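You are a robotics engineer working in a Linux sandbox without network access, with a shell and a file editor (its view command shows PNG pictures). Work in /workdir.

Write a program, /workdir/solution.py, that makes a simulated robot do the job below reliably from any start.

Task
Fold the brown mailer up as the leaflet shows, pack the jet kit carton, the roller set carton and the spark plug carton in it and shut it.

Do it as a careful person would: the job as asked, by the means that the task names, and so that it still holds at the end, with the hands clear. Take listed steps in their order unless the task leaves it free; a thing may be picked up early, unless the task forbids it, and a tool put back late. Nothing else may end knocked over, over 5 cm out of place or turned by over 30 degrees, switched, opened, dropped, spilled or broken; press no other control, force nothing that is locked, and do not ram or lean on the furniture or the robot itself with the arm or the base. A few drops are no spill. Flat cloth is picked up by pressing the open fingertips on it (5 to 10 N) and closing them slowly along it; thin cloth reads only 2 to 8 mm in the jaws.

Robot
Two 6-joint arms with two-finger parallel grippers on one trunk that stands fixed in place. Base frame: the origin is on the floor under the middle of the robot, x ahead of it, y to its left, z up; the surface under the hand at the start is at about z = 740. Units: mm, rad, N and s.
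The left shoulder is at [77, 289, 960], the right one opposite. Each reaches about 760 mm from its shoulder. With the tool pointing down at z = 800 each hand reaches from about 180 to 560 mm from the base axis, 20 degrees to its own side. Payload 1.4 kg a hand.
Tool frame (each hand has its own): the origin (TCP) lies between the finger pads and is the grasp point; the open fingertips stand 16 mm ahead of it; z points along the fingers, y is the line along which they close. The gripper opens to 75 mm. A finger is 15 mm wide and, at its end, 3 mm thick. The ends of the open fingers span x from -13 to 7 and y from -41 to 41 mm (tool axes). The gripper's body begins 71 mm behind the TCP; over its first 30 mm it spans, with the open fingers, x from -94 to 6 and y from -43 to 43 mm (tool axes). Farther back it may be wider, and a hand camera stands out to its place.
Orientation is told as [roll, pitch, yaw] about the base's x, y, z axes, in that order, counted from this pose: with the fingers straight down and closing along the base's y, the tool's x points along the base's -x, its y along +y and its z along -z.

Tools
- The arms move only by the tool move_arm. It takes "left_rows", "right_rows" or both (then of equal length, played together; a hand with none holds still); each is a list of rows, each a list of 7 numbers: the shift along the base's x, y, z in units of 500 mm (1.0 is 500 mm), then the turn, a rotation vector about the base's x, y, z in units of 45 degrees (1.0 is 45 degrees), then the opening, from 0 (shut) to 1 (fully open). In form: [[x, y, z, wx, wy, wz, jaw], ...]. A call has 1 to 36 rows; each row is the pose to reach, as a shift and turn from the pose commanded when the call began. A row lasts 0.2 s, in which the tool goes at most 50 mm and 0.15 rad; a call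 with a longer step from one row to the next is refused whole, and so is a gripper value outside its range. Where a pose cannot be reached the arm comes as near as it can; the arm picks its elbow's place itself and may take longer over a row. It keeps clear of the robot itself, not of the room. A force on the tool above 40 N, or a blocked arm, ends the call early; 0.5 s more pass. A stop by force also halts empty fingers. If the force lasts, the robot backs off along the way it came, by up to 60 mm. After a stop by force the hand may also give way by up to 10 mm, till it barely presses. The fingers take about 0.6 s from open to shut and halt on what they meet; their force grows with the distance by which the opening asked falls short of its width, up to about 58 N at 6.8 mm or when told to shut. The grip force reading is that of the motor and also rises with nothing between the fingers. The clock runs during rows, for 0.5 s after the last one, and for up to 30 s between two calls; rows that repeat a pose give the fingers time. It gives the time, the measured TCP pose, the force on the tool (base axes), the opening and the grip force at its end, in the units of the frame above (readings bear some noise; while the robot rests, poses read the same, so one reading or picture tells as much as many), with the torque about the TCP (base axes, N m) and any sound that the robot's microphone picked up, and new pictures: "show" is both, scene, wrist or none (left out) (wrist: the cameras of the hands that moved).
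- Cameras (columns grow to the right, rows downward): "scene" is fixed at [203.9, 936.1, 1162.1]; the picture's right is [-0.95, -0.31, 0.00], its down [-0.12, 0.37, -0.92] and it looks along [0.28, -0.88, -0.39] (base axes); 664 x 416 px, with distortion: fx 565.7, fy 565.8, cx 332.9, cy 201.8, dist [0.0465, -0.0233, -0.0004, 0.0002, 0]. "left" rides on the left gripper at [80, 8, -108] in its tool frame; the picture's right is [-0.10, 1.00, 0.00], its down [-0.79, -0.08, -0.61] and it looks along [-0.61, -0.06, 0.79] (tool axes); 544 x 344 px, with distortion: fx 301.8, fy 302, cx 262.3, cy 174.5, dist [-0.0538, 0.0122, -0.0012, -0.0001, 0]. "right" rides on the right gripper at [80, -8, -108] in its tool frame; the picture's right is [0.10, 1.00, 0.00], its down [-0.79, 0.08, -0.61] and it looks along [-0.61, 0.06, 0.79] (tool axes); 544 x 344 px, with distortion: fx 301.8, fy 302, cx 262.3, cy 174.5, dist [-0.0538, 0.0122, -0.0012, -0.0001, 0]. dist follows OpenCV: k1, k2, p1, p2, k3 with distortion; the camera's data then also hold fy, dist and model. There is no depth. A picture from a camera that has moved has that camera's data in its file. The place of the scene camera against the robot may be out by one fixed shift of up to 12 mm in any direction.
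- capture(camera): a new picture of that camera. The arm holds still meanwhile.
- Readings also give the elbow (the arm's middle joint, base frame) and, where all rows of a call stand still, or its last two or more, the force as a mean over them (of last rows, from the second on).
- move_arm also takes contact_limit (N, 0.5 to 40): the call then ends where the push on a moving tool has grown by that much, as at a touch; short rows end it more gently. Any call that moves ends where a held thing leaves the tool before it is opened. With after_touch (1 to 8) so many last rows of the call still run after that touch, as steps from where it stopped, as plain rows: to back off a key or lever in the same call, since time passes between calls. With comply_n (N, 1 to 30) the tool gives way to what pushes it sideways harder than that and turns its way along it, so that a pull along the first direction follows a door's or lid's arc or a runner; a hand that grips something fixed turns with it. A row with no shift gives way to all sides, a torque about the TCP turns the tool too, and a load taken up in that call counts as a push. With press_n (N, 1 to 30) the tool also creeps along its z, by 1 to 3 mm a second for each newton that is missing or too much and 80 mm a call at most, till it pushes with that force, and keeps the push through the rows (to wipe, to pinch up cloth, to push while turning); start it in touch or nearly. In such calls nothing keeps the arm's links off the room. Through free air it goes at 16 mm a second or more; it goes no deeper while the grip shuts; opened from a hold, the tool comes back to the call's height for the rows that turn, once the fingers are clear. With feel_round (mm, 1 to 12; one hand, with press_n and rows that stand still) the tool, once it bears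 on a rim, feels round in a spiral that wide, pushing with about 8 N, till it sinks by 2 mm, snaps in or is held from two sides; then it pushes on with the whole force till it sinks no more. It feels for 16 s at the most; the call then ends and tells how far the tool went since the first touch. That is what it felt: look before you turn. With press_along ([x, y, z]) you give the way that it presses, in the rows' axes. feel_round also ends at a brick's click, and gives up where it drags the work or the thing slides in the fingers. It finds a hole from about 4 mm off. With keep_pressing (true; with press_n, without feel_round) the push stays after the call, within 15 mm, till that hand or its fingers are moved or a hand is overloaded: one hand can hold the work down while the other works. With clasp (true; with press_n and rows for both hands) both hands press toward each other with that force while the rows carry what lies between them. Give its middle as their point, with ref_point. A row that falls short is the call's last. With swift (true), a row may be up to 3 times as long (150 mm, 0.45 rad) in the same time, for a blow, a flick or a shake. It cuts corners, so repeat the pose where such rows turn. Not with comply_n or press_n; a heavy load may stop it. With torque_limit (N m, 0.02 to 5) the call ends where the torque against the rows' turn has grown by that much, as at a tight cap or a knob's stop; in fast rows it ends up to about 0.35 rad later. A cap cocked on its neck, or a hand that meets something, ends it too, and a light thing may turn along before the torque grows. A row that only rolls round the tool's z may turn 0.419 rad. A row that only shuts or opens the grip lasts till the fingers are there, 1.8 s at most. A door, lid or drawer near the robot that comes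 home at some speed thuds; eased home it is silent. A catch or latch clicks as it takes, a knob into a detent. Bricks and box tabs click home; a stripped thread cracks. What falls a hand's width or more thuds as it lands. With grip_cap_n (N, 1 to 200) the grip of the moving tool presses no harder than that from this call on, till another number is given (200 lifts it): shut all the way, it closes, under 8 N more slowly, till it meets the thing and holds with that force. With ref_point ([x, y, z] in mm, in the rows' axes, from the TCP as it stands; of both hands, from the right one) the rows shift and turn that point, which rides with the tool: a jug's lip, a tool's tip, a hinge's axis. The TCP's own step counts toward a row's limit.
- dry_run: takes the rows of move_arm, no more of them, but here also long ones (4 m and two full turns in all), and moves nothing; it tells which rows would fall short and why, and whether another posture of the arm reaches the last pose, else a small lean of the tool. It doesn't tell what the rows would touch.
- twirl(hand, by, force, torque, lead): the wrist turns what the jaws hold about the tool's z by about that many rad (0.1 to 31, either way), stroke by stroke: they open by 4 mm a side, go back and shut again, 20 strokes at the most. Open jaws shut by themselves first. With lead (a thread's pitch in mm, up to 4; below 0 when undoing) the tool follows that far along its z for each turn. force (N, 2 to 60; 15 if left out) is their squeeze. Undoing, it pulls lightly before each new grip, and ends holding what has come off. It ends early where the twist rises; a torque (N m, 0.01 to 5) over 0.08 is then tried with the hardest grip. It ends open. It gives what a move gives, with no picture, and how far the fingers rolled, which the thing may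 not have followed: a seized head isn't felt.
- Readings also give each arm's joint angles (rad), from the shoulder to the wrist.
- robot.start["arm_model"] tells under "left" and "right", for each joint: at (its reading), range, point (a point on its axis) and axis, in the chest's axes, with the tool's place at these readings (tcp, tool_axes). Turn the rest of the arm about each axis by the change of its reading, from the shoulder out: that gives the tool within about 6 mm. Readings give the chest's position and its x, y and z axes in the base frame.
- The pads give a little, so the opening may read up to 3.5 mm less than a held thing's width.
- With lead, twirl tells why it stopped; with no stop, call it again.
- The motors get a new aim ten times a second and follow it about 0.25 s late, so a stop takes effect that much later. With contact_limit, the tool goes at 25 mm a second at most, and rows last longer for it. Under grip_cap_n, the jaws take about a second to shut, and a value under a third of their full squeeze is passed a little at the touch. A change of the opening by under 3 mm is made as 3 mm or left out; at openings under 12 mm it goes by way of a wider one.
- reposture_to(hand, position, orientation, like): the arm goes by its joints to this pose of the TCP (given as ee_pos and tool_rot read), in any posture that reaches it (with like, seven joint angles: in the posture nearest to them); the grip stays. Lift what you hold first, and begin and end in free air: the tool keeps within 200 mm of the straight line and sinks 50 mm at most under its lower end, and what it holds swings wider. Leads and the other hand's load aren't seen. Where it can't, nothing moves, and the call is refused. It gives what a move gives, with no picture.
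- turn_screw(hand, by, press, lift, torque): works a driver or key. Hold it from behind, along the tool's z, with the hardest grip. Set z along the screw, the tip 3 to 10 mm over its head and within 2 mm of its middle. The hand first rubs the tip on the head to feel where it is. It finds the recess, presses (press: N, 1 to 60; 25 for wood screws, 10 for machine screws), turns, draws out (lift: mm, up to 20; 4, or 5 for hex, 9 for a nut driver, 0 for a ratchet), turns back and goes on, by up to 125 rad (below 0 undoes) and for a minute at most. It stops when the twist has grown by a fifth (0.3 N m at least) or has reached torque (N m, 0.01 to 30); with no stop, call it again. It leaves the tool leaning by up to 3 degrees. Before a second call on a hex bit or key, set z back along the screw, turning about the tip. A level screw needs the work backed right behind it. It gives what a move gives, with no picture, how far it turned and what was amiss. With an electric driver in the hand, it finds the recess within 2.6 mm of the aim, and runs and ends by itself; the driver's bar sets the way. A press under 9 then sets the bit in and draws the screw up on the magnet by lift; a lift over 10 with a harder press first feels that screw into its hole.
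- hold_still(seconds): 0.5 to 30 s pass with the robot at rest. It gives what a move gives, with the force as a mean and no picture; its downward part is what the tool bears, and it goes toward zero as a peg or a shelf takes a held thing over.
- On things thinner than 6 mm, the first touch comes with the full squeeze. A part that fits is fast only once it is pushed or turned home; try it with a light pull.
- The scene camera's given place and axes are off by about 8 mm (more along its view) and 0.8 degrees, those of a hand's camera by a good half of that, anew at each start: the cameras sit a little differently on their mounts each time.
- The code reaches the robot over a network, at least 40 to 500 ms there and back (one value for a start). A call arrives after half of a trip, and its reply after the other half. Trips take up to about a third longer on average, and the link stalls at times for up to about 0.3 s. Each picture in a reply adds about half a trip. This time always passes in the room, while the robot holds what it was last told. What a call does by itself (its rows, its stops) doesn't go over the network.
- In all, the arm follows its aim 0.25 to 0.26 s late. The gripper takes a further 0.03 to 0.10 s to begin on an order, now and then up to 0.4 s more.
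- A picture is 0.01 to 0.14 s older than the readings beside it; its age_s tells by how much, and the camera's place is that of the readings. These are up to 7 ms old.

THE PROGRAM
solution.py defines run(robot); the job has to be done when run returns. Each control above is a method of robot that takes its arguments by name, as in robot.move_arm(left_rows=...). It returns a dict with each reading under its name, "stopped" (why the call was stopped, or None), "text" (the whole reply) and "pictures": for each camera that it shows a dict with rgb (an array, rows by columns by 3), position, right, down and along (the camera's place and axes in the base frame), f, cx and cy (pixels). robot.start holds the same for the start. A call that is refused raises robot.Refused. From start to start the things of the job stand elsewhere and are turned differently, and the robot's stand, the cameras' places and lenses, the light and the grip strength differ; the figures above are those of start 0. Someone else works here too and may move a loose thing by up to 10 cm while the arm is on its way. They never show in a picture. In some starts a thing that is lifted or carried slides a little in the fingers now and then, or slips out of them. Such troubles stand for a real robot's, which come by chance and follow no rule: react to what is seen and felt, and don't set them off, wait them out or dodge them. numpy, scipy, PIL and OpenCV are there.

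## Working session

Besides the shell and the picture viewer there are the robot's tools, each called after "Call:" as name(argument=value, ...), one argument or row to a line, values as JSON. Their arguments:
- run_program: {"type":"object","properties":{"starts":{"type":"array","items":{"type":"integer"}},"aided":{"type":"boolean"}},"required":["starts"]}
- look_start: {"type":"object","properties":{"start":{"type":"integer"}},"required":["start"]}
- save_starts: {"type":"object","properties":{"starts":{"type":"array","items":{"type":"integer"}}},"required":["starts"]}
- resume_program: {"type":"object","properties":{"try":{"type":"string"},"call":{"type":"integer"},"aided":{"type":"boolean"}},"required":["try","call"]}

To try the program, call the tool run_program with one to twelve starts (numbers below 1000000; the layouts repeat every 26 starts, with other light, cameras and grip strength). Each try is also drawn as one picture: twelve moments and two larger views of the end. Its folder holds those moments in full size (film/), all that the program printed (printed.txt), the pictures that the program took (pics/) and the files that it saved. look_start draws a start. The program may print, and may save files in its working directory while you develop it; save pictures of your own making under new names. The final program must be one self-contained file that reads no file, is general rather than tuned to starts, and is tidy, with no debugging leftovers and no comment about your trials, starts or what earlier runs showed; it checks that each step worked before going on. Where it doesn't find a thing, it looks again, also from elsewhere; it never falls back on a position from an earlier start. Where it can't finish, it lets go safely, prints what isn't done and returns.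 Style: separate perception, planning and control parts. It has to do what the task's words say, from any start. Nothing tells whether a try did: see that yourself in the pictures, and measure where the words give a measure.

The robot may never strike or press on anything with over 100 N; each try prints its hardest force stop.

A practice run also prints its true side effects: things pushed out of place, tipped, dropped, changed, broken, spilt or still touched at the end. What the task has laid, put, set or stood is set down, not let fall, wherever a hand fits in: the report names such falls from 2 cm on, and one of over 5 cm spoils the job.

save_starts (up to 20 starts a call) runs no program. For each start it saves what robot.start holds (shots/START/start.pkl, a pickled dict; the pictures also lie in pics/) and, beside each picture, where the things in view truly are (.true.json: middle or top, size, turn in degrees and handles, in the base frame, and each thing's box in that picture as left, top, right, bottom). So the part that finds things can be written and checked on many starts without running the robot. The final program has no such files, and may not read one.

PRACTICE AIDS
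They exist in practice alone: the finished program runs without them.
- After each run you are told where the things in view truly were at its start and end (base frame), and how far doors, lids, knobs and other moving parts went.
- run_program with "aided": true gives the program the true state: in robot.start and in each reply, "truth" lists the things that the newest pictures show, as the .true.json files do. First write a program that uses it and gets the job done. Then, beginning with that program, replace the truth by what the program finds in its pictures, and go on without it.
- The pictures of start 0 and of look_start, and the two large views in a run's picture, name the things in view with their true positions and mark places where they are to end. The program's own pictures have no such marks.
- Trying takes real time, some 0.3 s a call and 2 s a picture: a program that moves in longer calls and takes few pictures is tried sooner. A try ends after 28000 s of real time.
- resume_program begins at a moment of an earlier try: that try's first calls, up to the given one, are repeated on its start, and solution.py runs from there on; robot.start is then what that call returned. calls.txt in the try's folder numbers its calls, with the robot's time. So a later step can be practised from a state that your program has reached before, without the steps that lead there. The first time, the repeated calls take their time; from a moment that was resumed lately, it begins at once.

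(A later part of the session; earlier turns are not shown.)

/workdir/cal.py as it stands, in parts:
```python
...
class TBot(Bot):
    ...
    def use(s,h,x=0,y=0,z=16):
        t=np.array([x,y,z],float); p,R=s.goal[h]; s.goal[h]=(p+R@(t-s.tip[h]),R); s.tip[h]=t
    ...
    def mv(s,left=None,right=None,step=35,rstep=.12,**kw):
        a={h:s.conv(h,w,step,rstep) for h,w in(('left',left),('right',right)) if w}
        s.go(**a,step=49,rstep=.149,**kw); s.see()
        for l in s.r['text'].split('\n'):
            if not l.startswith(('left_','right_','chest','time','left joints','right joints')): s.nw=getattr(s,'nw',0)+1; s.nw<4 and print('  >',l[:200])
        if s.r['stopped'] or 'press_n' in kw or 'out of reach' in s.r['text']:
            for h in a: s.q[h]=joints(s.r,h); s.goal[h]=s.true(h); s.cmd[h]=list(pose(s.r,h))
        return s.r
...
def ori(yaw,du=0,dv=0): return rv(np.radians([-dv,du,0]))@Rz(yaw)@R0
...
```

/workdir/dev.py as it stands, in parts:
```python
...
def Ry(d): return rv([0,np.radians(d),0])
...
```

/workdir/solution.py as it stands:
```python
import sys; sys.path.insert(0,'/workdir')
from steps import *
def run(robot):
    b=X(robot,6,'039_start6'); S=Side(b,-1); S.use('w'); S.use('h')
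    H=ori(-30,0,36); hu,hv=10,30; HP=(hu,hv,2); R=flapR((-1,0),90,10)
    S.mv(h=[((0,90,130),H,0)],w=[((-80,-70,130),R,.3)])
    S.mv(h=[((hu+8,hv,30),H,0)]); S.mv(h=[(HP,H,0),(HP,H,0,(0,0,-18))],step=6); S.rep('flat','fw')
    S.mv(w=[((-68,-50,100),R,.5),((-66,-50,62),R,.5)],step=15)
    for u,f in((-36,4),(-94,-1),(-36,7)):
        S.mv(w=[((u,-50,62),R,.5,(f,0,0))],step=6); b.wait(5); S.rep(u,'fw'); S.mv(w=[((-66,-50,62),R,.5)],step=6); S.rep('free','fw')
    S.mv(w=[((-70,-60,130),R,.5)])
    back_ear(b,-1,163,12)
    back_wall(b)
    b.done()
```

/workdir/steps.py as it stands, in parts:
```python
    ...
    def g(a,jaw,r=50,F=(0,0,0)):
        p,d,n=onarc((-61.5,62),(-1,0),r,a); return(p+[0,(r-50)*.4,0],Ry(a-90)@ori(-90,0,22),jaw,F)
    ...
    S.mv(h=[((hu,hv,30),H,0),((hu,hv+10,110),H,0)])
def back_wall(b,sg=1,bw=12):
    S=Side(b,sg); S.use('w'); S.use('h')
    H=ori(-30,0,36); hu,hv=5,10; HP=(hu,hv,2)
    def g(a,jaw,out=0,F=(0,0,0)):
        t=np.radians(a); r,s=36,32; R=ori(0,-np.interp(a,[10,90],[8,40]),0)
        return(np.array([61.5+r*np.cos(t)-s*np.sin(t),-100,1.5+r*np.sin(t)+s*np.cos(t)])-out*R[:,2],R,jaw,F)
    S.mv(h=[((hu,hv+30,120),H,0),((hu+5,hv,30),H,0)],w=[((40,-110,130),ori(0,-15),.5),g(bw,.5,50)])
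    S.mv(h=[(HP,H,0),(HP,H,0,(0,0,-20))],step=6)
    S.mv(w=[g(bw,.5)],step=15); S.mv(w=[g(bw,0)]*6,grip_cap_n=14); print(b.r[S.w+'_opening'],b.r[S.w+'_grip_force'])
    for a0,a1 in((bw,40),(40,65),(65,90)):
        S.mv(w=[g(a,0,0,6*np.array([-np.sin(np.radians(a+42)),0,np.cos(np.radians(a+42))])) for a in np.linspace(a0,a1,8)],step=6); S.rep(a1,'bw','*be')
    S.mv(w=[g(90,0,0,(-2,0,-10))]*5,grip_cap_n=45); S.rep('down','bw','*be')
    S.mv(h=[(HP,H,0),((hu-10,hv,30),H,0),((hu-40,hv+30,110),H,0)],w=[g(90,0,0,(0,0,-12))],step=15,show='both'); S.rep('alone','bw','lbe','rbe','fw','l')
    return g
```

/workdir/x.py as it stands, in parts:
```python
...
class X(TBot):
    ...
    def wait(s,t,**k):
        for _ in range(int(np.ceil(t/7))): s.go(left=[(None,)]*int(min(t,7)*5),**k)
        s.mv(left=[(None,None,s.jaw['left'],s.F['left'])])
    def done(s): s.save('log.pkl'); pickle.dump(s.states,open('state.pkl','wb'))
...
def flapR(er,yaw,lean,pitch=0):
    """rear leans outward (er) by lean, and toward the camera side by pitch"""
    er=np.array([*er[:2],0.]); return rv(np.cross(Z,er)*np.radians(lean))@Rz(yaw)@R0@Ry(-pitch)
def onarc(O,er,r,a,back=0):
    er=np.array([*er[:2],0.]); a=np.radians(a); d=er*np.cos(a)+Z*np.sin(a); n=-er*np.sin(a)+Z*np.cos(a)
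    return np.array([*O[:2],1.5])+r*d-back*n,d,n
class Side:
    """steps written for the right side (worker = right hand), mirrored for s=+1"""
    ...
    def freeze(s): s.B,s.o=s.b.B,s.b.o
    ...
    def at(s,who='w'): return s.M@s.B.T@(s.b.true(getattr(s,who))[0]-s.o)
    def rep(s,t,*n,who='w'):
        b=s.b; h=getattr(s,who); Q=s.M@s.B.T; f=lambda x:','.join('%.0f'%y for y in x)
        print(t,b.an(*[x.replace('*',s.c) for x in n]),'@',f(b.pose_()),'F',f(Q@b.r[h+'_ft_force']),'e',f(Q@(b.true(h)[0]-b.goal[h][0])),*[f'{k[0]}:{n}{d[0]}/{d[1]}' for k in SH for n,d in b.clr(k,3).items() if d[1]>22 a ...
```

```bash
cd /workdir && cat dev.py && cat cal.py
```

```text
import numpy as np, pickle, cv2, os
from scipy.spatial.transform import Rotation as Rot
np.set_printoptions(precision=2,suppress=True,linewidth=200)
R0=np.diag([-1.,1,-1])
def rv(v): return Rot.from_rotvec(np.asarray(v,float)).as_matrix()
def lg(R): return Rot.from_matrix(R).as_rotvec()
def Rx(d): return rv([np.radians(d),0,0])
def Ry(d): return rv([0,np.radians(d),0])
def Rz(d): return rv([0,0,np.radians(d)])
def tool(rpy): return Rot.from_euler('xyz',rpy).as_matrix()@R0
def unit(v):
    v=np.asarray(v,float); return v/np.linalg.norm(v)
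J=[0,1,3,4,5,6]
class Kin:
    def __init__(s,start,h):
        m=start['arm_model'][h]; c=np.array(start['chest position']); A=np.array(start['chest axes'])
        s.at=np.array(m['at'])[J]; s.rng=np.array(m['range'])[J]
        s.pt=np.array(m['point'])[J]@A+c; s.ax=np.array(m['axis'])[J]@A
        s.ax/=np.linalg.norm(s.ax,axis=1)[:,None]
        s.tcp=np.array(m['tcp'])@A+c; s.R=Rot.from_matrix((np.array(m['tool_axes'])@A).T).as_matrix()
        s.K=[np.array([[0,-a[2],a[1]],[a[2],0,-a[0]],[-a[1],a[0],0]]) for a in s.ax]
        s.K2=[k@k for k in s.K]
    def fk(s,q):
        R=np.eye(3);t=np.zeros(3);P=np.zeros((6,3));A=np.zeros((6,3))
        for i in range(6):
            P[i]=R@s.pt[i]+t;A[i]=R@s.ax[i];d=q[i]-s.at[i]
            r=np.eye(3)+np.sin(d)*s.K[i]+(1-np.cos(d))*s.K2[i]
            R=R@r;t=P[i]-R@s.pt[i]
        return R@s.tcp+t,R@s.R,P,A
    def jac(s,q):
        p,R,P,A=s.fk(q); return np.vstack([np.cross(A,p-P).T,A.T])
    def ik(s,p,R,q=None,n=60):
        q=(s.at if q is None else q).copy()
        for _ in range(n):
            pp,RR,P,A=s.fk(q); e=np.r_[p-pp,200*lg(R@RR.T)]
            if np.abs(e).max()<.05: break
            Jm=np.vstack([np.cross(A,pp-P).T,200*A.T])
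            dq=np.linalg.solve(Jm.T@Jm+100*np.eye(6),Jm.T@e); dq*=min(1,.4/np.abs(dq).max())
            q=np.clip(q+dq,s.rng[:,0],s.rng[:,1])
        return q,np.linalg.norm(e)
def pose(r,h): return np.array(r[h+'_ee_pos'],float),tool(r[h+'_tool_rot'])
def joints(r,h): return np.array(r[h+'_joint angles'])[J]
class Bot:
    def __init__(s,robot):
        s.robot=robot; s.r=robot.start; s.log=[]
        s.cmd={h:list(pose(s.r,h)) for h in('left','right')}
        s.jaw={h:min(1,s.r[h+'_opening']/75) for h in('left','right')}
    def rows(s,h,wps,step,rstep):
        p,R=s.cmd[h]; out=[]; j=s.jaw[h]
        for w in wps:
            P=np.array(w[0],float) if w[0] is not None else p; Q=w[1] if len(w)>1 and w[1] is not None else R; jj=w[2] if len(w)>2 else j
            d=lg(Q@R.T); n=max(1,int(np.ceil(max(np.linalg.norm(P-p)/step,np.linalg.norm(d)/rstep))))
            for k in range(1,n+1): out.append((p+(P-p)*k/n,rv(d*k/n)@R,jj))
            p,R,j=P,Q,jj
        return out
    def go(s,left=None,right=None,step=40,rstep=.13,**kw):
        T={h:s.rows(h,w,step,rstep) for h,w in(('left',left),('right',right)) if w}
        n=max(len(t) for t in T.values())
        for h in T: T[h]+= [T[h][-1]]*(n-len(T[h]))
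        for a in range(0,n,36):
            args={}
            for h,t in T.items():
                p,R=s.cmd[h]
                args[h+'_rows']=[[*map(float,(P-p)/500),*map(float,lg(Q@R.T)/(np.pi/4)),float(j)] for P,Q,j in t[a:a+36]]
            k=dict(kw)
            if a+36<n: k.pop('show',None)
            s.r=s.robot.move_arm(**args,**k); s.log.append(s.r)
            for h,t in T.items():
                P,Q,j=t[a:a+36][-1]; s.jaw[h]=j
                s.cmd[h]=[P,Q] if not (s.r['stopped'] or 'press_n' in kw) else list(pose(s.r,h))
            s.r['cmd']={h:(c[0].copy(),c[1].copy()) for h,c in s.cmd.items()}
            if s.r['stopped']: break
        return s.r
    def pr(s,h,tag=''):
        p,R=pose(s.r,h); c=s.cmd[h]
        print(f"{tag} t{s.r['time']:.1f} {h[0]} p",p,'p-cmd',p-c[0],'dR',np.degrees(lg(R@c[1].T)),'F',np.array(s.r[h+'_ft_force']),'o',s.r[h+'_opening'],s.r['stopped'] or '')
    def save(s,name): pickle.dump([s.robot.start]+s.log,open(name,'wb'))
def camR(c):
    return Rot.from_matrix(np.array([c['right'],c['down'],c['along']]).T).as_matrix()
def proj(P,c,p=None,R=None):
    if p is None: p,R=c['position'],camR(c)
    d=(P-p)@R; z=d[...,2]; x=d[...,0]/z;y=d[...,1]/z
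    k1,k2,p1,p2,k3=c['dist'];r=x*x+y*y;s=1+k1*r+k2*r*r
    return np.stack([(x*s+2*p1*x*y+p2*(r+2*x*x))*c['f']+c['cx'],(y*s+p1*(r+2*y*y)+2*p2*x*y)*c['fy']+c['cy']],-1),z,r
def Kmat(c): return np.array([[c['f'],0,c['cx']],[0,c['fy'],c['cy']],[0,0,1]])
def rect(c,p,R,s=1.,box=(340,-150,280,-280),z=3):
    X,Y=np.meshgrid(np.arange(box[0],box[1],-s),np.arange(box[2],box[3],-s),indexing='ij')
    uv,zz,r=proj(np.dstack([X,Y,np.full_like(X,z)]),c,p,R)
    im=cv2.remap(c['rgb'][:,:,::-1].copy(),uv[...,0].astype('f4'),uv[...,1].astype('f4'),cv2.INTER_CUBIC); im[(zz<0)|(r>2.5)]=0
    return im
def jpath(k,q0,q1,step=.1):
    n=max(1,int(np.ceil(np.abs(q1-q0).max()/step)))
    return [k.fk(q0+(q1-q0)*i/n)[:2] for i in range(1,n+1)]
def margin(k,q): return np.minimum(q-k.rng[:,0],k.rng[:,1]-q).min()
SH={'left':np.array([60,300,960.]),'right':np.array([60,-300,960.])}
from vis import *
from scipy.optimize import least_squares
def solve(start,D,b):
    K={h:Kin(start,h) for h in SH}; M={}
    for h in SH:

        ms=[(s['pose'][1].T@(s['cam'][0]-s['pose'][0]),s['pose'][1].T@s['cam'][1]) for s in D[h]]
        M[h]=(np.mean([m[0] for m in ms],0),Rot.from_matrix([m[1] for m in ms]).mean().as_matrix())
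        for s in D[h]: s['L']=np.linalg.cholesky(np.linalg.inv(np.linalg.inv(s['info'])*4+np.diag([.7**2]*3+[.003**2]*3))).T
    def f(x):
        B=Rz(b[2]+x[0]); o=np.array([b[0]+x[1],b[1]+x[2],740+x[3]]); r=[]
        for h,y in zip(SH,(x[4:16],x[16:28])):
            for s in D[h]:
                p,R,_,_=K[h].fk(s['q']+np.radians(y[6:])); cp=p+R@(M[h][0]+y[:3]); cR=R@rv(np.radians(y[3:6]))@M[h][1]
                r+=list(s['L']@np.r_[B.T@(cp-o)-s['p'],lg(B.T@cR@s['R'].T)])
        return np.r_[r,x/np.r_[.3,.5,.5,.3,([4]*3+[.5]*3+[1.5]*3+[3]*3)*2]]
    x=least_squares(f,np.zeros(28)).x
    return {h:dict(off=np.radians(y[6:]),cp=M[h][0]+y[:3],cR=rv(np.radians(y[3:6]))@M[h][1]) for h,y in zip(SH,(x[4:16],x[16:28]))}
KP=np.array([80,80,80,10,10,10.])
class TBot(Bot):
    """poses are true fingertip poses"""
    TIP=np.array([0,0,16.])
    def __init__(s,robot,n):
        super().__init__(robot)
        s.C,st=pickle.load(open(f'/workdir/tmp/cal{n}.pkl','rb')); s.K={h:Kin(st,h) for h in SH}
        s.tip={h:s.TIP.copy() for h in SH}; s.F={h:np.zeros(3) for h in SH}; s.q={h:joints(s.r,h) for h in SH}; s.goal={h:s.true(h) for h in SH}
        s.T={}; s.see()
    def see(s):
        for t in s.r.get('truth',[]): s.T[t['name'].replace('brown mailer ','')]=t
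        if 'truth' in s.r and any(t['name']=='brown mailer' for t in s.r['truth']):
            b=blankpose(s.r['truth']); s.b=b; s.B=Rz(b[2]); s.o=np.array([b[0],b[1],740])
    def ang(s,tag=''):
        print(tag,np.round(s.b,1),s.T['brown mailer']['centre'][2],s.T['brown mailer']['tilt'],' '.join(f"{''.join(w[0] for w in t['name'].split()[2:])}={t['now']:.0f}" for t in s.r.get('truth',[]) if 'now' in t and abs(t['now'])>.6))
    def true(s,h,r=None):
        p,R,_,_=s.K[h].fk(joints(r or s.r,h)+s.C[h]['off']); return p+R@s.tip[h],R
    def cam(s,h,r=None):
        p,R,_,_=s.K[h].fk(joints(r or s.r,h)+s.C[h]['off']); return p+R@s.C[h]['cp'],R@s.C[h]['cR']
    def use(s,h,x=0,y=0,z=16):
        t=np.array([x,y,z],float); p,R=s.goal[h]; s.goal[h]=(p+R@(t-s.tip[h]),R); s.tip[h]=t
    def W(s,p): return s.o+s.B@np.array(p,float)
    def loc(s,p): return s.B.T@(p-s.o)
    def conv(s,h,wps,step,rstep):
        out=[]; F=s.F[h]; p,R=s.goal[h]; q=s.q[h]+s.C[h]['off']; j=s.jaw[h]; k=s.K[h]
        for w in wps:
            P=np.array(w[0],float) if w[0] is not None else p; Q=w[1] if len(w)>1 and w[1] is not None else R; j=w[2] if len(w)>2 else j
            G=np.array(w[3],float) if len(w)>3 else np.zeros(3)
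            d=lg(Q@R.T); n=max(1,int(np.ceil(max(np.linalg.norm(P-p)/step,np.linalg.norm(d)/rstep,np.linalg.norm(G-F)/3))))
            for i in range(1,n+1):
                r=rv(d*i/n)@R; x=p+(P-p)*i/n; q,e=k.ik(x-r@s.tip[h],r,q)
                _,_,PP,A=k.fk(q); dq=np.cross(A,x-PP)@(F+(G-F)*i/n)/1000/KP
                qq=np.clip(q-s.C[h]['off']+dq,k.rng[:,0]+.02,k.rng[:,1]-.02)
                if e>3 or np.abs(qq-q+s.C[h]['off']-dq).max()>.01: print('IK!',h,P,round(e,1),q)
                out.append((*k.fk(qq)[:2],j))
            p,R,F=P,Q,G
        s.goal[h]=(p,R); s.q[h]=qq; s.F[h]=F
        return out
    def mv(s,left=None,right=None,step=35,rstep=.12,**kw):
        a={h:s.conv(h,w,step,rstep) for h,w in(('left',left),('right',right)) if w}
        s.go(**a,step=49,rstep=.149,**kw); s.see()
        for l in s.r['text'].split('\n'):
            if not l.startswith(('left_','right_','chest','time','left joints','right joints')): s.nw=getattr(s,'nw',0)+1; s.nw<4 and print('  >',l[:200])
        if s.r['stopped'] or 'press_n' in kw or 'out of reach' in s.r['text']:
            for h in a: s.q[h]=joints(s.r,h); s.goal[h]=s.true(h); s.cmd[h]=list(pose(s.r,h))
        return s.r
    def fine(s,h,n=2,w=(1,1,1),**kw):
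        """remove the servo's standing error; shifts the command bookkeeping"""
        for _ in range(n):
            p,R=s.true(h); e=(s.goal[h][0]-p)*w; d=lg(s.goal[h][1]@R.T)
            if np.linalg.norm(e)<.8: break
            c=s.cmd[h]; s.cmd[h]=[c[0]-e,rv(-d)@c[1]]; s.go(**{h:[(c[0],c[1])]},**kw)
    def show(s,h,tag=''):
        p,R=s.true(h); print(f"{tag} {h[0]}",s.loc(p),'err',s.B.T@(p-s.goal[h][0]),'F',s.B.T@s.r[h+'_ft_force'],'o',s.r[h+'_opening'])
def ori(yaw,du=0,dv=0): return rv(np.radians([-dv,du,0]))@Rz(yaw)@R0
if __name__=='__main__':
    for run,D in pickle.load(open('tmp/cal.pkl','rb')).items():
        C=solve(D['start'],D,D['b']); print(C); pickle.dump((C,D['start']),open(f"tmp/cal{run.split('start')[1]}.pkl",'wb'))
        for h in SH: print(np.array([np.r_[s['pose'][0]-s['cmd'][0],np.degrees(lg(s['pose'][1]@s['cmd'][1].T))] for s in D[h]])[:7].round(1).tolist())
```

Call:
resume_program(
  try="runs/039_start6",
  call=94,
  aided=true,
)

```text
start 6: the program ran to its end; ended at 351 s after 40 calls; force stops 0; side effects: spares box left back ear is still touched; picture: runs/040_start6/film.png
truly, at the start (base frame, mm): brown mailer middle [373.0, 85.0, 741.0], turned -98.0 degrees; jet kit carton middle [424.0, 412.0, 748.0], turned 46.0 degrees; brown mailer inside top [377.0, 85.0, 743.0], turned -98.0 degrees; roller set carton middle [499.0, -298.0, 749.0], turned 95.0 degrees; spark plug carton middle [353.0, -313.0, 750.0], turned 102.0 degrees; brown mailer right inner wall middle [344.0, -132.0, 741.0], turned to 0.0 degrees (shut 90.0, open 0.0); brown mailer front wall middle [276.0, 98.0, 741.0], turned to 0.0 degrees (shut 90.0, open 0.0); brown mailer right wall top middle [349.0, -93.0, 741.0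], turned to 0.0 degrees (shut 90.0, open 0.0); brown mailer right outer wall middle [355.0, -53.0, 741.0], turned to 0.0 degrees (shut 90.0, open 0.0); brown mailer right front ear middle [260.0, -28.0, 741.0], turned to -0.0 degrees (shut 90.0, open 0.0); brown mailer left front ear middle [295.0, 225.0, 741.0], turned to -0.0 degrees (shut 90.0, open 0.0); brown mailer left outer wall middle [392.0, 224.0, 741.0], turned to 0.0 degrees (shut 90.0, open 0.0); brown mailer right back ear middle [452.0, -54.0, 741.0], turned to 0.0 degrees (shut 90.0, open 0.0); brown mailer back wall middle [471.0, 72.0, 741.0], turned to -0.0 degrees (shut 90.0, open 0.0); brown mailer left wall top middle [397.0, 264.0, 741.0], turned to 0.0 degrees (shut 90.0, open 0.0); brown mailer left back ear middle [486.0, 199.0, 741.0], turned to 0.0 degrees (shut 90.0, open 0.0)
truly, at the end (base frame, mm): brown mailer middle [387.0, 34.0, 742.0], turned -79.0 degrees; jet kit carton middle [424.0, 412.0, 748.0], turned 46.0 degrees; brown mailer inside top [391.0, 35.0, 743.0], turned -79.0 degrees; roller set carton middle [499.0, -298.0, 749.0], turned 95.0 degrees; spark plug carton middle [353.0, -313.0, 750.0], turned 102.0 degrees; brown mailer left back ear middle [430.0, 145.0, 786.0], turned to 89.2 degrees (shut 90.0, open 0.0); brown mailer left front ear middle [331.0, 131.0, 778.0], turned to 77.9 degrees (shut 90.0, open 0.0); brown mailer left outer wall middle [360.0, 172.0, 741.0], turned to 0.0 degrees (shut 90.0, open 0.0); brown mailer front wall middle [325.0, 22.0, 778.0], turned to 87.1 degrees (shut 90.0, open 0.0); brown mailer right front ear middle [372.0, -74.0, 778.0], turned to 82.8 degrees (shut 90.0, open 0.0); brown mailer left wall top middle [353.0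, 211.0, 742.0], turned to 0.0 degrees (shut 90.0, open 0.0); brown mailer left lid wing middle [508.0, 180.0, 844.0], turned to 0.0 degrees (shut 90.0, open 0.0); brown mailer back wall middle [471.0, 51.0, 770.0], turned to 50.1 degrees (shut 90.0, open 0.0); brown mailer right back ear middle [468.0, -51.0, 786.0], turned to 91.1 degrees (shut 90.0, open 0.0); brown mailer left inner wall middle [345.0, 249.0, 742.0], turned to -0.0 degrees (shut 90.0, open 0.0); brown mailer lid middle [531.0, 62.0, 843.0], turned to -0.2 degrees (shut 90.0, open 0.0)
truly, parts that move: brown mailer right inner wall turns from 90 (shut) to 0 (open) degrees: 0 at the start, 0 to 0 on the way, -0 at the end; brown mailer front wall turns from 90 (shut) to 0 (open) degrees: 0 at the start, 0 to 146.3 on the way, 87.1 at the end; brown mailer right wall top turns from 90 (shut) to 0 (open) degrees: 0 at the start, 0 to 0.1 on the way, 0 at the end; brown mailer right outer wall turns from 90 (shut) to 0 (open) degrees: 0 at the start, 0 to 2.7 on the way, 0 at the end; brown mailer right front ear turns from 90 (shut) to 0 (open) degrees: -0 at the start, -27 to 140.4 on the way, 82.8 at the end; brown mailer left front ear turns from 90 (shut) to 0 (open) degrees: -0 at the start, -27 to 132.4 on the way, 77.9 at the end; brown mailer left outer wall turns from 90 (shut) to 0 (open) degrees: 0 at the start, 0 to 2.7 on the way, 0 at the end; brown mailer right back ear turns from 90 (shut) to 0 (open) degrees: 0 at the start, -0.2 to 153.3 on the way, 91.1 at the end
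flat fw81 @ 393,29,5,0 F -1,-1,-1 e -1,0,3 l:lbe-1/80
-36 fw92 @ 394,29,5,0 F -5,-2,0 e -2,3,7 l:lbe-1/80
free fw87 @ 394,29,5,0 F 2,1,0 e -1,0,1 l:lbe-1/80
-94 fw72 @ 394,29,5,0 F 2,1,-1 e -4,-1,1 l:lbe-1/80
free fw72 @ 394,29,5,0 F -1,-1,-0 e -2,1,4 l:lbe-1/80
-36 fw92 @ 401,29,8,0 F -7,-1,1 e 8,1,10 l:lbe-1/83
free fw87 @ 401,29,8,0 F 1,3,-1 e 0,-1,3 l:lbe-1/83
under rbe1 bw14 @ 393,35,8,0 F 0,-2,1 e -9,9,-1 l:lbe1/80
25 rbe25 bw14 @ 394,35,8,0 F 0,-2,-2 e -12,10,-3 l:lbe1/80
50 rbe44 bw14 @ 394,35,8,0 F 1,-1,-1 e -7,3,-3 l:lbe1/80
90 rbe80 bw13 @ 394,35,8,0 F -1,-0,-0 e -5,2,1 l:lbe1/80
120 rbe109 bw11 @ 394,35,8,0 F 5,-0,-0 e -3,4,4 l:lbe2/80
163 rbe153 bw9 @ 394,35,8,0 F -8,-4,2 e 1,3,6 l:lbe3/80
held rbe153 @ 394,35,8,0 F -2,-1,1 e 2,3,6 l:lbe2/80
rest rbe91 bw11 @ 394,34,8,0 F 1,0,0 e -1,-0,-0 l:lbe3/80
2.6 16.9
40 bw27 lbe90 @ 390,34,10,0 F 7,1,0 e -3,-1,-0
65 bw38 lbe89 @ 388,34,11,0 F 7,1,2 e 3,-3,2
90 bw50 lbe89 @ 388,34,11,0 F 3,-1,8 e 10,-2,12 r:rbe-1/113
down bw50 lbe89 @ 388,34,11,0 F 3,-2,11 e 10,-3,11 r:rbe-1/113
alone bw50 lbe89 rbe91 fw87 l-0 @ 387,34,11,0 F -0,-1,15 e 10,-3,12
```

```bash
cd /workdir && cat geo.py && cat film.py && cat mock.py
```

```text
"""dev: hand and blank models, distances, drawing"""
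from cal import *
from scipy.spatial import ConvexHull
def box(x,y,z): return np.array([(a,b,c) for a in x for b in y for c in z],float)
SEC=[(0,-6,3),(16,-20,6),(28,-31,10),(46,-50,16),(66,-76,26),(80,-94,27)]
def handparts(gap,h='left'):
    """convex pieces in the tool frame, origin TCP"""
    P=[]
    for s in(1,-1):
        for (d0,x0,t0),(d1,x1,t1) in zip(SEC,SEC[1:]):
            P.append(np.vstack([box((x0,6),(s*gap/2,s*(gap/2+t0)),(16-d0,)),box((x1,6),(s*gap/2,s*(gap/2+t1)),(16-d1,))]))
    P.append(box((-94,6),(-43,43),(-64,-101)))
    P.append(box((-78,-10),(-34,34),(-101,-215)))
    cy=8 if h=='left' else -8
    P.append(box((-10,85),(cy-6,cy+6),(-117,-128)))
    P.append(box((72,102),(cy-14,cy+14),(-105,-136)))
    return P
def wire(P):
    H=ConvexHull(P); E={}
    for s,eq in zip(H.simplices,H.equations):
        for a,b in((0,1),(1,2),(0,2)): E.setdefault(tuple(sorted((s[a],s[b]))),[]).append(eq)
    return [P[list(k)] for k,v in E.items() if abs(v[0][:3]@v[1][:3])<.999]

def sym(h): h=np.array(h,float); return np.vstack([h,h[::-1]*[1,-1]])
def flipv(p,s): return np.array(p,float)*[1,s]
EAR=np.array([(65,100),(132,100),(129.8,131.8),(116,156.8),(68.4,156.8),(65,151.7)])
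PAN={'base':(None,None,None,sym([(-61.5,103.3),(61.5,103.3)])),
 'fw':('base',(-61.5,0),(-1,0),sym([(-133.7,100),(-61.5,100)])),
 'bw':('base',(61.5,0),(1,0),sym([(61.5,100),(134.7,100)])),
 'l':('bw',(134.7,0),(1,0),sym([(134.7,92.3),(254.2,92.3)])),
 'tf':('l',(254.2,0),(1,0),sym([(254.2,87.5),(301.3,87.2),(314,80),(320.5,66.9)]))}
for c,s in(('l',1),('r',-1)):
    PAN[c+'fe']=('fw',(0,s*100),(0,s),EAR*[-1,s]); PAN[c+'be']=('bw',(0,s*100),(0,s),EAR*[1,s])
    PAN[c+'ow']=('base',(0,s*103.3),(0,s),flipv([(-63,103.3),(63,103.3),(63,176.3),(-63,176.3)],s))
    PAN[c+'wt']=(c+'ow',(0,s*176.3),(0,s),flipv([(-59,176.3),(59,176.3),(59,183.1),(-59,183.1)],s))
    PAN[c+'iw']=(c+'wt',(0,s*183.1),(0,s),flipv([(-59,183.1),(59,183.1),(55.9,253.5),(-55.9,253.5)],s))
    PAN[c+'lw']=('l',(0,s*92.3),(0,s),flipv([(137.5,92.3),(246.7,92.3),(224.5,155.5),(186.8,155.5),(169,143.3),(154,129.7),(143.1,115.4)],s))
def frames(A):
    T={}
    for n,(par,o,d,_) in PAN.items():
        if par is None: T[n]=(np.eye(3),np.zeros(3)); continue
        o=np.array([*o,1.5]); r=rv(np.cross([*d,0],[0,0,1])*np.radians(A.get(n,0))); R,t=T[par]; T[n]=(R@r,t+R@(o-r@o))
    return T
EQ={n:ConvexHull(v[3]).equations for n,v in PAN.items()}
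_S={}
def handpts(gap,h):
    k=(round(gap),h)
    if k not in _S:
        out=[]
        for P in handparts(gap,h):
            for a,b in wire(P): out+=list(np.linspace(a,b,int(np.linalg.norm(a-b)/2.5)+2))
            H=ConvexHull(P); rg=np.random.default_rng(0)
            for t in H.simplices:
                a,b,c=P[t]; n=int(np.linalg.norm(np.cross(b-a,c-a))/60); w=rg.dirichlet([1,1,1],n); out+=list(w@P[t])
        _S[k]=np.array(out)
    return _S[k]
def clearance(p,R,gap,A,h='left',lim=15):
    """p = TCP in the blank frame; returns panels nearer than lim, with the distance of the nearest hand point behind the tip"""
    L=handpts(gap,h); X=L@R.T+p; out={}
    i=X[:,2].argmin()
    if X[i,2]<lim: out['table']=(round(X[i,2]),round(16-L[i,2]))
    for n,(Q,t) in frames(A).items():
        x=(X-t)@Q; d2=np.maximum((x[:,:2]@EQ[n][:,:2].T+EQ[n][:,2]).max(1),0); d=np.hypot(d2,x[:,2]-1.5)-1.5; i=d.argmin()
        if d[i]<lim: out[n]=(round(d[i]),round(16-L[i,2]))
    return out
def armballs(k,q):
    p,R,P,A=k.fk(q); out=[]
    for a,b,r in((P[1],P[2],42),(P[2],P[3],40),(P[3],P[5]-R[:,2]*40,42)):
        out+=[(*x,r) for x in np.linspace(a,b,10)]
    return np.array(out)
def handgap(K,q,gap):
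    from scipy.spatial import cKDTree
    X={};Bl={}
    for h in SH:
        p,R,_,_=K[h].fk(q[h]); X[h]=handpts(gap[h],h)[::4]@R.T+p; Bl[h]=armballs(K[h],q[h])
    d=cKDTree(X['left']).query(X['right'])[0].min()
    for a,b in(('left','right'),('right','left')):
        d=min(d,(cKDTree(X[a]).query(Bl[b][:,:3])[0]-Bl[b][:,3]).min())
    a,b=Bl['left'],Bl['right']
    return min(d,(np.linalg.norm(a[:,None,:3]-b[None,:,:3],axis=2)-a[:,None,3]-b[None,:,3]).min())
import sys,glob,cv2,numpy as np,pickle
# film.py RUN [idx,...] [crop x0,y0,x1,y1] [scale] : montage of film frames;  RUN:cam for program pictures
run=sys.argv[1]
if ':' in run:
    run,cam=run.split(':'); fs=sorted(sum([glob.glob(f'runs/{run}/pics/*_{c}.png') for c in cam.split(',')],[]))
else: fs=sorted(glob.glob(f'runs/{run}/film/*.png'))
idx=[int(i) for i in sys.argv[2].split(',')] if len(sys.argv)>2 and sys.argv[2]!='all' else range(len(fs))
ims=[]
for i in idx:
    im=cv2.imread(fs[i])
    if len(sys.argv)>3 and sys.argv[3]!='-':
        a=list(map(int,sys.argv[3].split(','))); im=im[a[1]:a[3],a[0]:a[2]]
    k=float(sys.argv[4]) if len(sys.argv)>4 else 1
    im=cv2.resize(im,None,fx=k,fy=k,interpolation=cv2.INTER_CUBIC if k>1 else cv2.INTER_AREA)
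    if ims: im=cv2.resize(im,ims[0].shape[1::-1])
    cv2.putText(im,fs[i].split('/')[-1][:-4],(3,14),0,.5,(0,0,255),1); ims.append(im)
n=max(1,min(len(ims),1700//ims[0].shape[1]))
while len(ims)%n: ims.append(0*ims[0])
cv2.imwrite('tmp/a.png',np.vstack([np.hstack(ims[i:i+n]) for i in range(0,len(ims),n)]))
"""kinematics-only stand-in: python3 mock.py RUN [CALL]"""
import sys,copy
from dev import *
class Mock:
    class Refused(Exception): pass
    def __init__(s,start,first):
        s.start=start; s.r=dict(start); s.K={h:Kin(first,h) for h in SH}; s.c={h:pose(start,h) for h in SH}; s.n=0
    def move_arm(s,left_rows=None,right_rows=None,**kw):
        r=dict(s.r); r['text']=''; r['stopped']=None; s.n+=1
        for h,rows in(('left',left_rows),('right',right_rows)):
            if not rows: continue
            assert 1<=len(rows)<=36
            p0,Q0=s.c[h]; q=joints(r,h); pp,RR=p0,Q0
            for w in rows:
                p=p0+500*np.array(w[:3]); R=rv(np.array(w[3:6])*np.pi/4)@Q0
                assert np.linalg.norm(p-pp)<=50 and np.linalg.norm(lg(R@RR.T))<=.15 and 0<=w[6]<=1
                q,e=s.K[h].ik(p,R,q); pp,RR=p,R
                if e>3: r['text']+=f'{h} MOCK out of reach {e:.0f} {q}\n'
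            s.c[h]=(p,R); r[h+'_ee_pos']=p; r[h+'_tool_rot']=Rot.from_matrix(R@R0).as_euler('xyz')
            r[h+'_joint angles']=np.insert(q,2,0); r[h+'_opening']=75*w[6]
        r['time']+=.5+.2*len(left_rows or right_rows); s.r=r; return r
    def capture(s,camera): return s.r
    def hold_still(s,seconds): return s.r
if __name__=='__main__':
    import runpy,io,contextlib
    L=pickle.load(open(f'runs/{sys.argv[1]}/log.pkl','rb')); N=len(open(f'runs/{sys.argv[1]}/calls.txt').read().strip().split('\n')); st=L[int(sys.argv[2])-N-1 if len(sys.argv)>2 else 0]
    first=L[0] if 'arm_model' in L[0] else pickle.load(open(f"shots/{sys.argv[1].split('start')[1]}/start.pkl",'rb'))
    m=Mock(st,first); f=io.StringIO(); os.chdir('tmp')
    with contextlib.redirect_stdout(f): runpy.run_path('../solution.py')['run'](m)
    print('\n'.join([l for l in f.getvalue().split('\n') if 'IK!' in l or 'GAP!' in l or 'MOCK' in l][:12])); print('mock ok',m.n,'calls')
```

View /workdir/runs/040_start6/film.png

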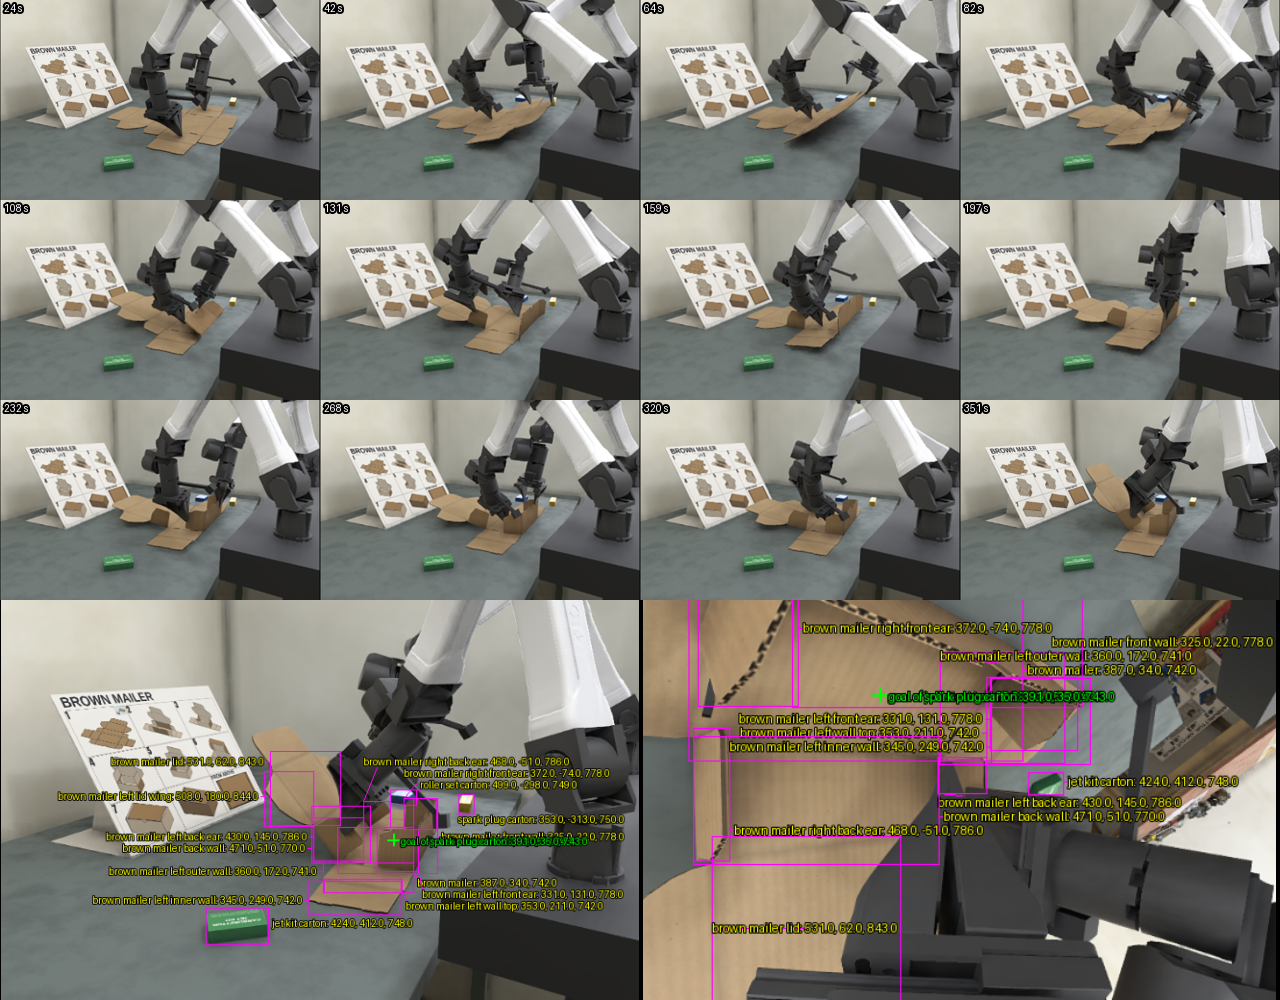

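```bash
cd /workdir
python3 - <<'E'
s=open('/workdir/steps.py').read()
s=s[:s.index('def back_wall')]
s+='''def eargrip(a,pitch,jaw,out=0,F=(0,0,0),up=0,r=46,s=28):
    t=np.radians(a); R=ori(0,-pitch,0)
    return(np.array([61.5+r*np.cos(t)-s*np.sin(t),-100,up+1.5+r*np.sin(t)+s*np.cos(t)])-out*R[:,2],R,jaw,F)
def roll_poses(u=-8):
    ro=lambda lean,pitch:flapR((0,-1),0,lean,pitch)
    def rise(a):
        p,d,n=onarc((u,-103.3),(0,-1),np.interp(a,[0,50],[138,128]),a,np.interp(a,[0,50],[0,4]))
        return(p,ro(50,np.interp(a,[0,30],[10,25])),0,n*np.interp(a,[0,15],[0,1]))
    def over(f):
        t=np.radians(f); n=np.array([0,np.cos(t),-np.sin(t)])
        p=np.array([u,-101.5,75])+50*np.array([0,np.sin(t),np.cos(t)])-n*np.interp(f,[0,90,135],[5,2,0])
        R=ro(np.interp(f,[0,30,90,135],[50,50,30,0]),25); gap=np.interp(f,[0,30,60,90,135],[0,45,68,64,40])
        return(p-R[:,1]*gap/2,R,gap/75,n*np.interp(f,[90,135],[2,0]))
    return rise,over,lambda z,jaw:((u,-100,z),ro(0,25),jaw)
def roll(S):
    rise,over,pinch=roll_poses(); N=('*ow','*wt','*iw','*fe','*be','fw','bw')
    for a,c in((0,45),(45,90)): S.mv(w=[rise(x) for x in np.linspace(a,c,10)],step=12); S.rep(c,*N)
    for a,c in((0,30),(30,60),(60,90),(90,112),(112,135)): S.mv(w=[over(x) for x in np.linspace(a,c,8)],step=8); S.rep(c,*N)
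    S.mv(w=[pinch(35,j) for j in np.linspace(.5,.25,6)]); S.rep('half',*N)
    S.mv(w=[pinch(30,j) for j in np.linspace(.25,0,8)],show='both'); S.rep('shut',*N); print(S.b.r[S.w+'_opening'],S.b.r[S.w+'_grip_force'])
    S.mv(w=[pinch(30,.4)]*4); S.rep('open',*N)
'''
open('/workdir/steps.py','w').write(s)
s=open('/workdir/cal.py').read()
s=s.replace("s.nw<4 and","s.nw<12 and")
open('/workdir/cal.py','w').write(s)
E
cat > solution.py <<'E'
import sys; sys.path.insert(0,'/workdir')
from steps import *
def run(robot):
    b=X(robot,6,'040_start6'); S=Side(b,1); g=eargrip
    p=S.at(); O=np.array([61.5,-100,1.5]); t=lambda d,jaw,F,out=0:(O+Ry(-d)@(p-O)-out*ori(0,-40-d)[:,2],ori(0,-40-d),jaw,F)
    S.mv(w=[t(d,0,(0,0,-7)) for d in range(0,19,3)]); b.wait(4); S.rep('s1','bw','lbe')
    S.mv(w=[t(d,0,(0,0,-2)) for d in range(18,-10,-3)]); S.mv(w=[t(-9,.5,(0,0,0))]*4); S.rep('free','bw','lbe')
    S.freeze(); a=b.A['bw']
    S.mv(w=[g(a,3,.5)]); S.mv(w=[g(a,3,0)]*5); S.rep('grip','bw','lbe')
    S.mv(w=[g(a,3,0,up=28)],step=8); S.rep('up','bw','lbe'); print(b.T['right inner wall']['centre'])
    T=Side(b,-1); T.B,T.o=S.B,S.o; T.use('w'); rise,over,pinch=roll_poses(); p0,R,_,_=rise(0)
    T.mv(w=[(p0+[0,-45,120],R,0),(p0+[0,-45,5],R,0)]); T.mv(w=[(p0,R,0)],step=10)
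    S.mv(w=[g(a,3,0),g(a,3,0,0,(0,0,-8))],step=8); T.rep('down','bw','row')
    S.mv(w=[g(x,3+x-a,0,0,(0,0,-8)) for x in np.linspace(a,88,14)]+[g(88,91-a,0,0,(0,0,-14))]); S.rep('s2','bw','lbe','rbe','l')
    roll(T)
    b.done()
E
wc -l runs/040_start6/calls.txt; python3 mock.py 040_start6 134
```

```text
134 runs/040_start6/calls.txt

mock ok 22 calls
```

Call:
resume_program(
  try="runs/040_start6",
  call=134,
  aided=true,
)

```text
start 6: the program ran to its end; ended at 403 s after 22 calls; force stops 0; side effects: spares box left back ear is still touched; spares box right side is still touched; spares box right inner is still touched; picture: runs/041_start6/film.png
truly, at the start (base frame, mm): brown mailer middle [373.0, 85.0, 741.0], turned -98.0 degrees; jet kit carton middle [424.0, 412.0, 748.0], turned 46.0 degrees; brown mailer inside top [377.0, 85.0, 743.0], turned -98.0 degrees; roller set carton middle [499.0, -298.0, 749.0], turned 95.0 degrees; spark plug carton middle [353.0, -313.0, 750.0], turned 102.0 degrees; brown mailer right inner wall middle [344.0, -132.0, 741.0], turned to 0.0 degrees (shut 90.0, open 0.0); brown mailer front wall middle [276.0, 98.0, 741.0], turned to 0.0 degrees (shut 90.0, open 0.0); brown mailer right wall top middle [349.0, -93.0, 741.0], turned to 0.0 degrees (shut 90.0, open 0.0); brown mailer right outer wall middle [355.0, -53.0, 741.0], turned to 0.0 degrees (shut 90.0, open 0.0); brown mailer right front ear middle [260.0, -28.0, 741.0], turned to -0.0 degrees (shut 90.0, open 0.0); brown mailer left front ear middle [295.0, 225.0, 741.0], turned to -0.0 degrees (shut 90.0, open 0.0); brown mailer left outer wall middle [392.0, 224.0, 741.0], turned to 0.0 degrees (shut 90.0, open 0.0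); brown mailer right back ear middle [452.0, -54.0, 741.0], turned to 0.0 degrees (shut 90.0, open 0.0); brown mailer back wall middle [471.0, 72.0, 741.0], turned to -0.0 degrees (shut 90.0, open 0.0); brown mailer left wall top middle [397.0, 264.0, 741.0], turned to 0.0 degrees (shut 90.0, open 0.0); brown mailer left back ear middle [486.0, 199.0, 741.0], turned to 0.0 degrees (shut 90.0, open 0.0)
truly, at the end (base frame, mm): brown mailer middle [379.0, 36.0, 741.0], turned -82.0 degrees; jet kit carton middle [424.0, 412.0, 748.0], turned 46.0 degrees; brown mailer inside top [383.0, 37.0, 743.0], turned -82.0 degrees; spark plug carton middle [353.0, -313.0, 750.0], turned 102.0 degrees; brown mailer right wall top middle [393.0, -64.0, 818.0], turned to 17.7 degrees (shut 90.0, open 0.0); brown mailer right inner wall middle [389.0, -34.0, 800.0], turned to 106.9 degrees (shut 90.0, open 0.0); brown mailer left back ear middle [415.0, 141.0, 785.0], turned to 92.3 degrees (shut 90.0, open 0.0); brown mailer right outer wall middle [393.0, -66.0, 778.0], turned to 90.4 degrees (shut 90.0, open 0.0); brown mailer right front ear middle [352.0, -68.0, 781.0], turned to 90.5 degrees (shut 90.0, open 0.0); brown mailer left front ear middle [322.0, 135.0, 781.0], turned to 77.9 degrees (shut 90.0, open 0.0); brown mailer right back ear middle [443.0, -55.0, 785.0], turned to 91.4 degrees (shut 90.0, open 0.0); brown mailer left outer wall middle [358.0, 175.0, 742.0], turned to 0.4 degrees (shut 90.0, open 0.0); brown mailer left wall top middle [353.0, 214.0, 742.0], turned to 0.0 degrees (shut 90.0, open 0.0); brown mailer front wall middle [311.0, 26.0, 777.0], turned to 78.8 degrees (shut 90.0, open 0.0); brown mailer back wall middle [455.0, 47.0, 775.0],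 turned to 65.3 degrees (shut 90.0, open 0.0); brown mailer left lid wing middle [478.0, 171.0, 862.0], turned to 0.0 degrees (shut 90.0, open 0.0)
truly, parts that move: brown mailer right inner wall turns from 90 (shut) to 0 (open) degrees: 0 at the start, 0 to 108.6 on the way, 106.9 at the end; brown mailer front wall turns from 90 (shut) to 0 (open) degrees: 0 at the start, 0 to 92.2 on the way, 78.8 at the end; brown mailer right wall top turns from 90 (shut) to 0 (open) degrees: 0 at the start, 0 to 55.7 on the way, 17.7 at the end; brown mailer right outer wall turns from 90 (shut) to 0 (open) degrees: 0 at the start, 0 to 93.1 on the way, 90.4 at the end; brown mailer right front ear turns from 90 (shut) to 0 (open) degrees: -0 at the start, -0 to 105.6 on the way, 90.5 at the end; brown mailer left front ear turns from 90 (shut) to 0 (open) degrees: -0 at the start, -0 to 78.1 on the way, 77.9 at the end; brown mailer left outer wall turns from 90 (shut) to 0 (open) degrees: 0 at the start, 0 to 3.3 on the way, 0.4 at the end; brown mailer right back ear turns from 90 (shut) to 0 (open) degrees: 0 at the start, 0 to 153.3 on the way, 91.4 at the end
s1 bw65 lbe91 @ 382,34,11,0 F -2,0,9 e -1,-2,3
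free bw27 lbe90 @ 382,34,11,23 F -1,1,1 e 1,-0,4
grip bw27 lbe90 @ 382,35,10,23 F 1,0,0 e 0,-0,4
up bw27 lbe86 @ 379,35,11,24 F 0,-0,-1 e -2,-1,-1
[427.0, -182.0, 755.0]
down bw26 row1 @ 381,34,10,23 F 1,-1,-0 e -2,-1,0
s2 bw65 lbe91 rbe91 l-0 @ 380,34,9,0 F -5,-2,17 e -4,-0,2 l:lfe0/46
45 row38 rwt10 riw9 rfe72 rbe91 fw79 bw65 @ 379,35,9,0 F 1,-3,-3 e 0,0,3 l:lfe1/53
90 row83 rwt8 riw7 rfe88 rbe91 fw79 bw65 @ 378,35,8,0 F -1,-0,-1 e -1,1,3 l:lfe1/53
30 row92 rwt12 riw10 rfe100 rbe95 fw79 bw65 @ 379,35,8,0 F 0,-1,1 e -2,1,5 l:lfe0/53
60 row93 rwt32 riw14 rfe106 rbe100 fw79 bw65 @ 377,36,8,0 F 1,-1,3 e -1,5,9 l:lfe1/64
90 row91 rwt56 riw22 rfe96 rbe100 fw79 bw65 @ 378,36,8,0 F -3,-0,3 e -0,5,9 l:lfe1/64
112 row92 rwt43 riw60 rfe100 rbe100 fw79 bw65 @ 378,36,8,0 F -4,-1,2 e 0,4,11 l:lfe1/64
135 row92 rwt26 riw95 rfe101 rbe96 fw79 bw65 @ 378,36,8,0 F -6,-3,7 e 1,7,18 l:lfe1/64
half row90 rwt18 riw108 rfe91 rbe91 fw79 bw65 @ 378,36,8,0 F -4,-1,12 e 3,15,22 l:lfe1/53
shut row90 rwt17 riw109 rfe90 rbe91 fw79 bw65 @ 378,36,8,0 F -5,-3,14 e 3,15,27 l:lfe1/53
32.5 45.3
open row90 rwt18 riw107 rfe90 rbe91 fw79 bw65 @ 379,36,8,0 F -4,-3,14 e 3,15,28 l:lfe1/53
```

```bash
cd /workdir && ls runs/041_start6/film runs/041_start6/pics && python3 film.py 041_start6:scene,left,right all && cat runs/041_start6/calls.txt | tail -22 | cut -c1-100
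```

```text
runs/041_start6/film:
00_251s.png
01_268s.png
02_288s.png
03_304s.png
04_320s.png
05_338s.png
06_338s.png
07_351s.png
08_373s.png
09_392s.png
10_401s.png
11_403s.png

runs/041_start6/pics:
173_left.json
173_left.png
173_right.json
173_right.png
173_scene.json
173_scene.png
196_right.json
196_right.png
196_scene.json
196_scene.png
135 353.7 s move_arm
136 358.4 s move_arm
137 359.2 s move_arm
138 362.1 s move_arm
139 363.6 s move_arm
140 365.2 s move_arm
141 367.9 s move_arm
142 369.4 s move_arm
143 372.6 s move_arm
144 374.3 s move_arm
145 376.4 s move_arm
146 380.2 s move_arm
147 382.9 s move_arm
148 385.6 s move_arm
149 387.8 s move_arm
150 390.1 s move_arm
151 392.4 s move_arm
152 394.7 s move_arm
153 397.0 s move_arm
154 399.0 s move_arm
155 401.3 s move_arm
156 402.9 s move_arm
```

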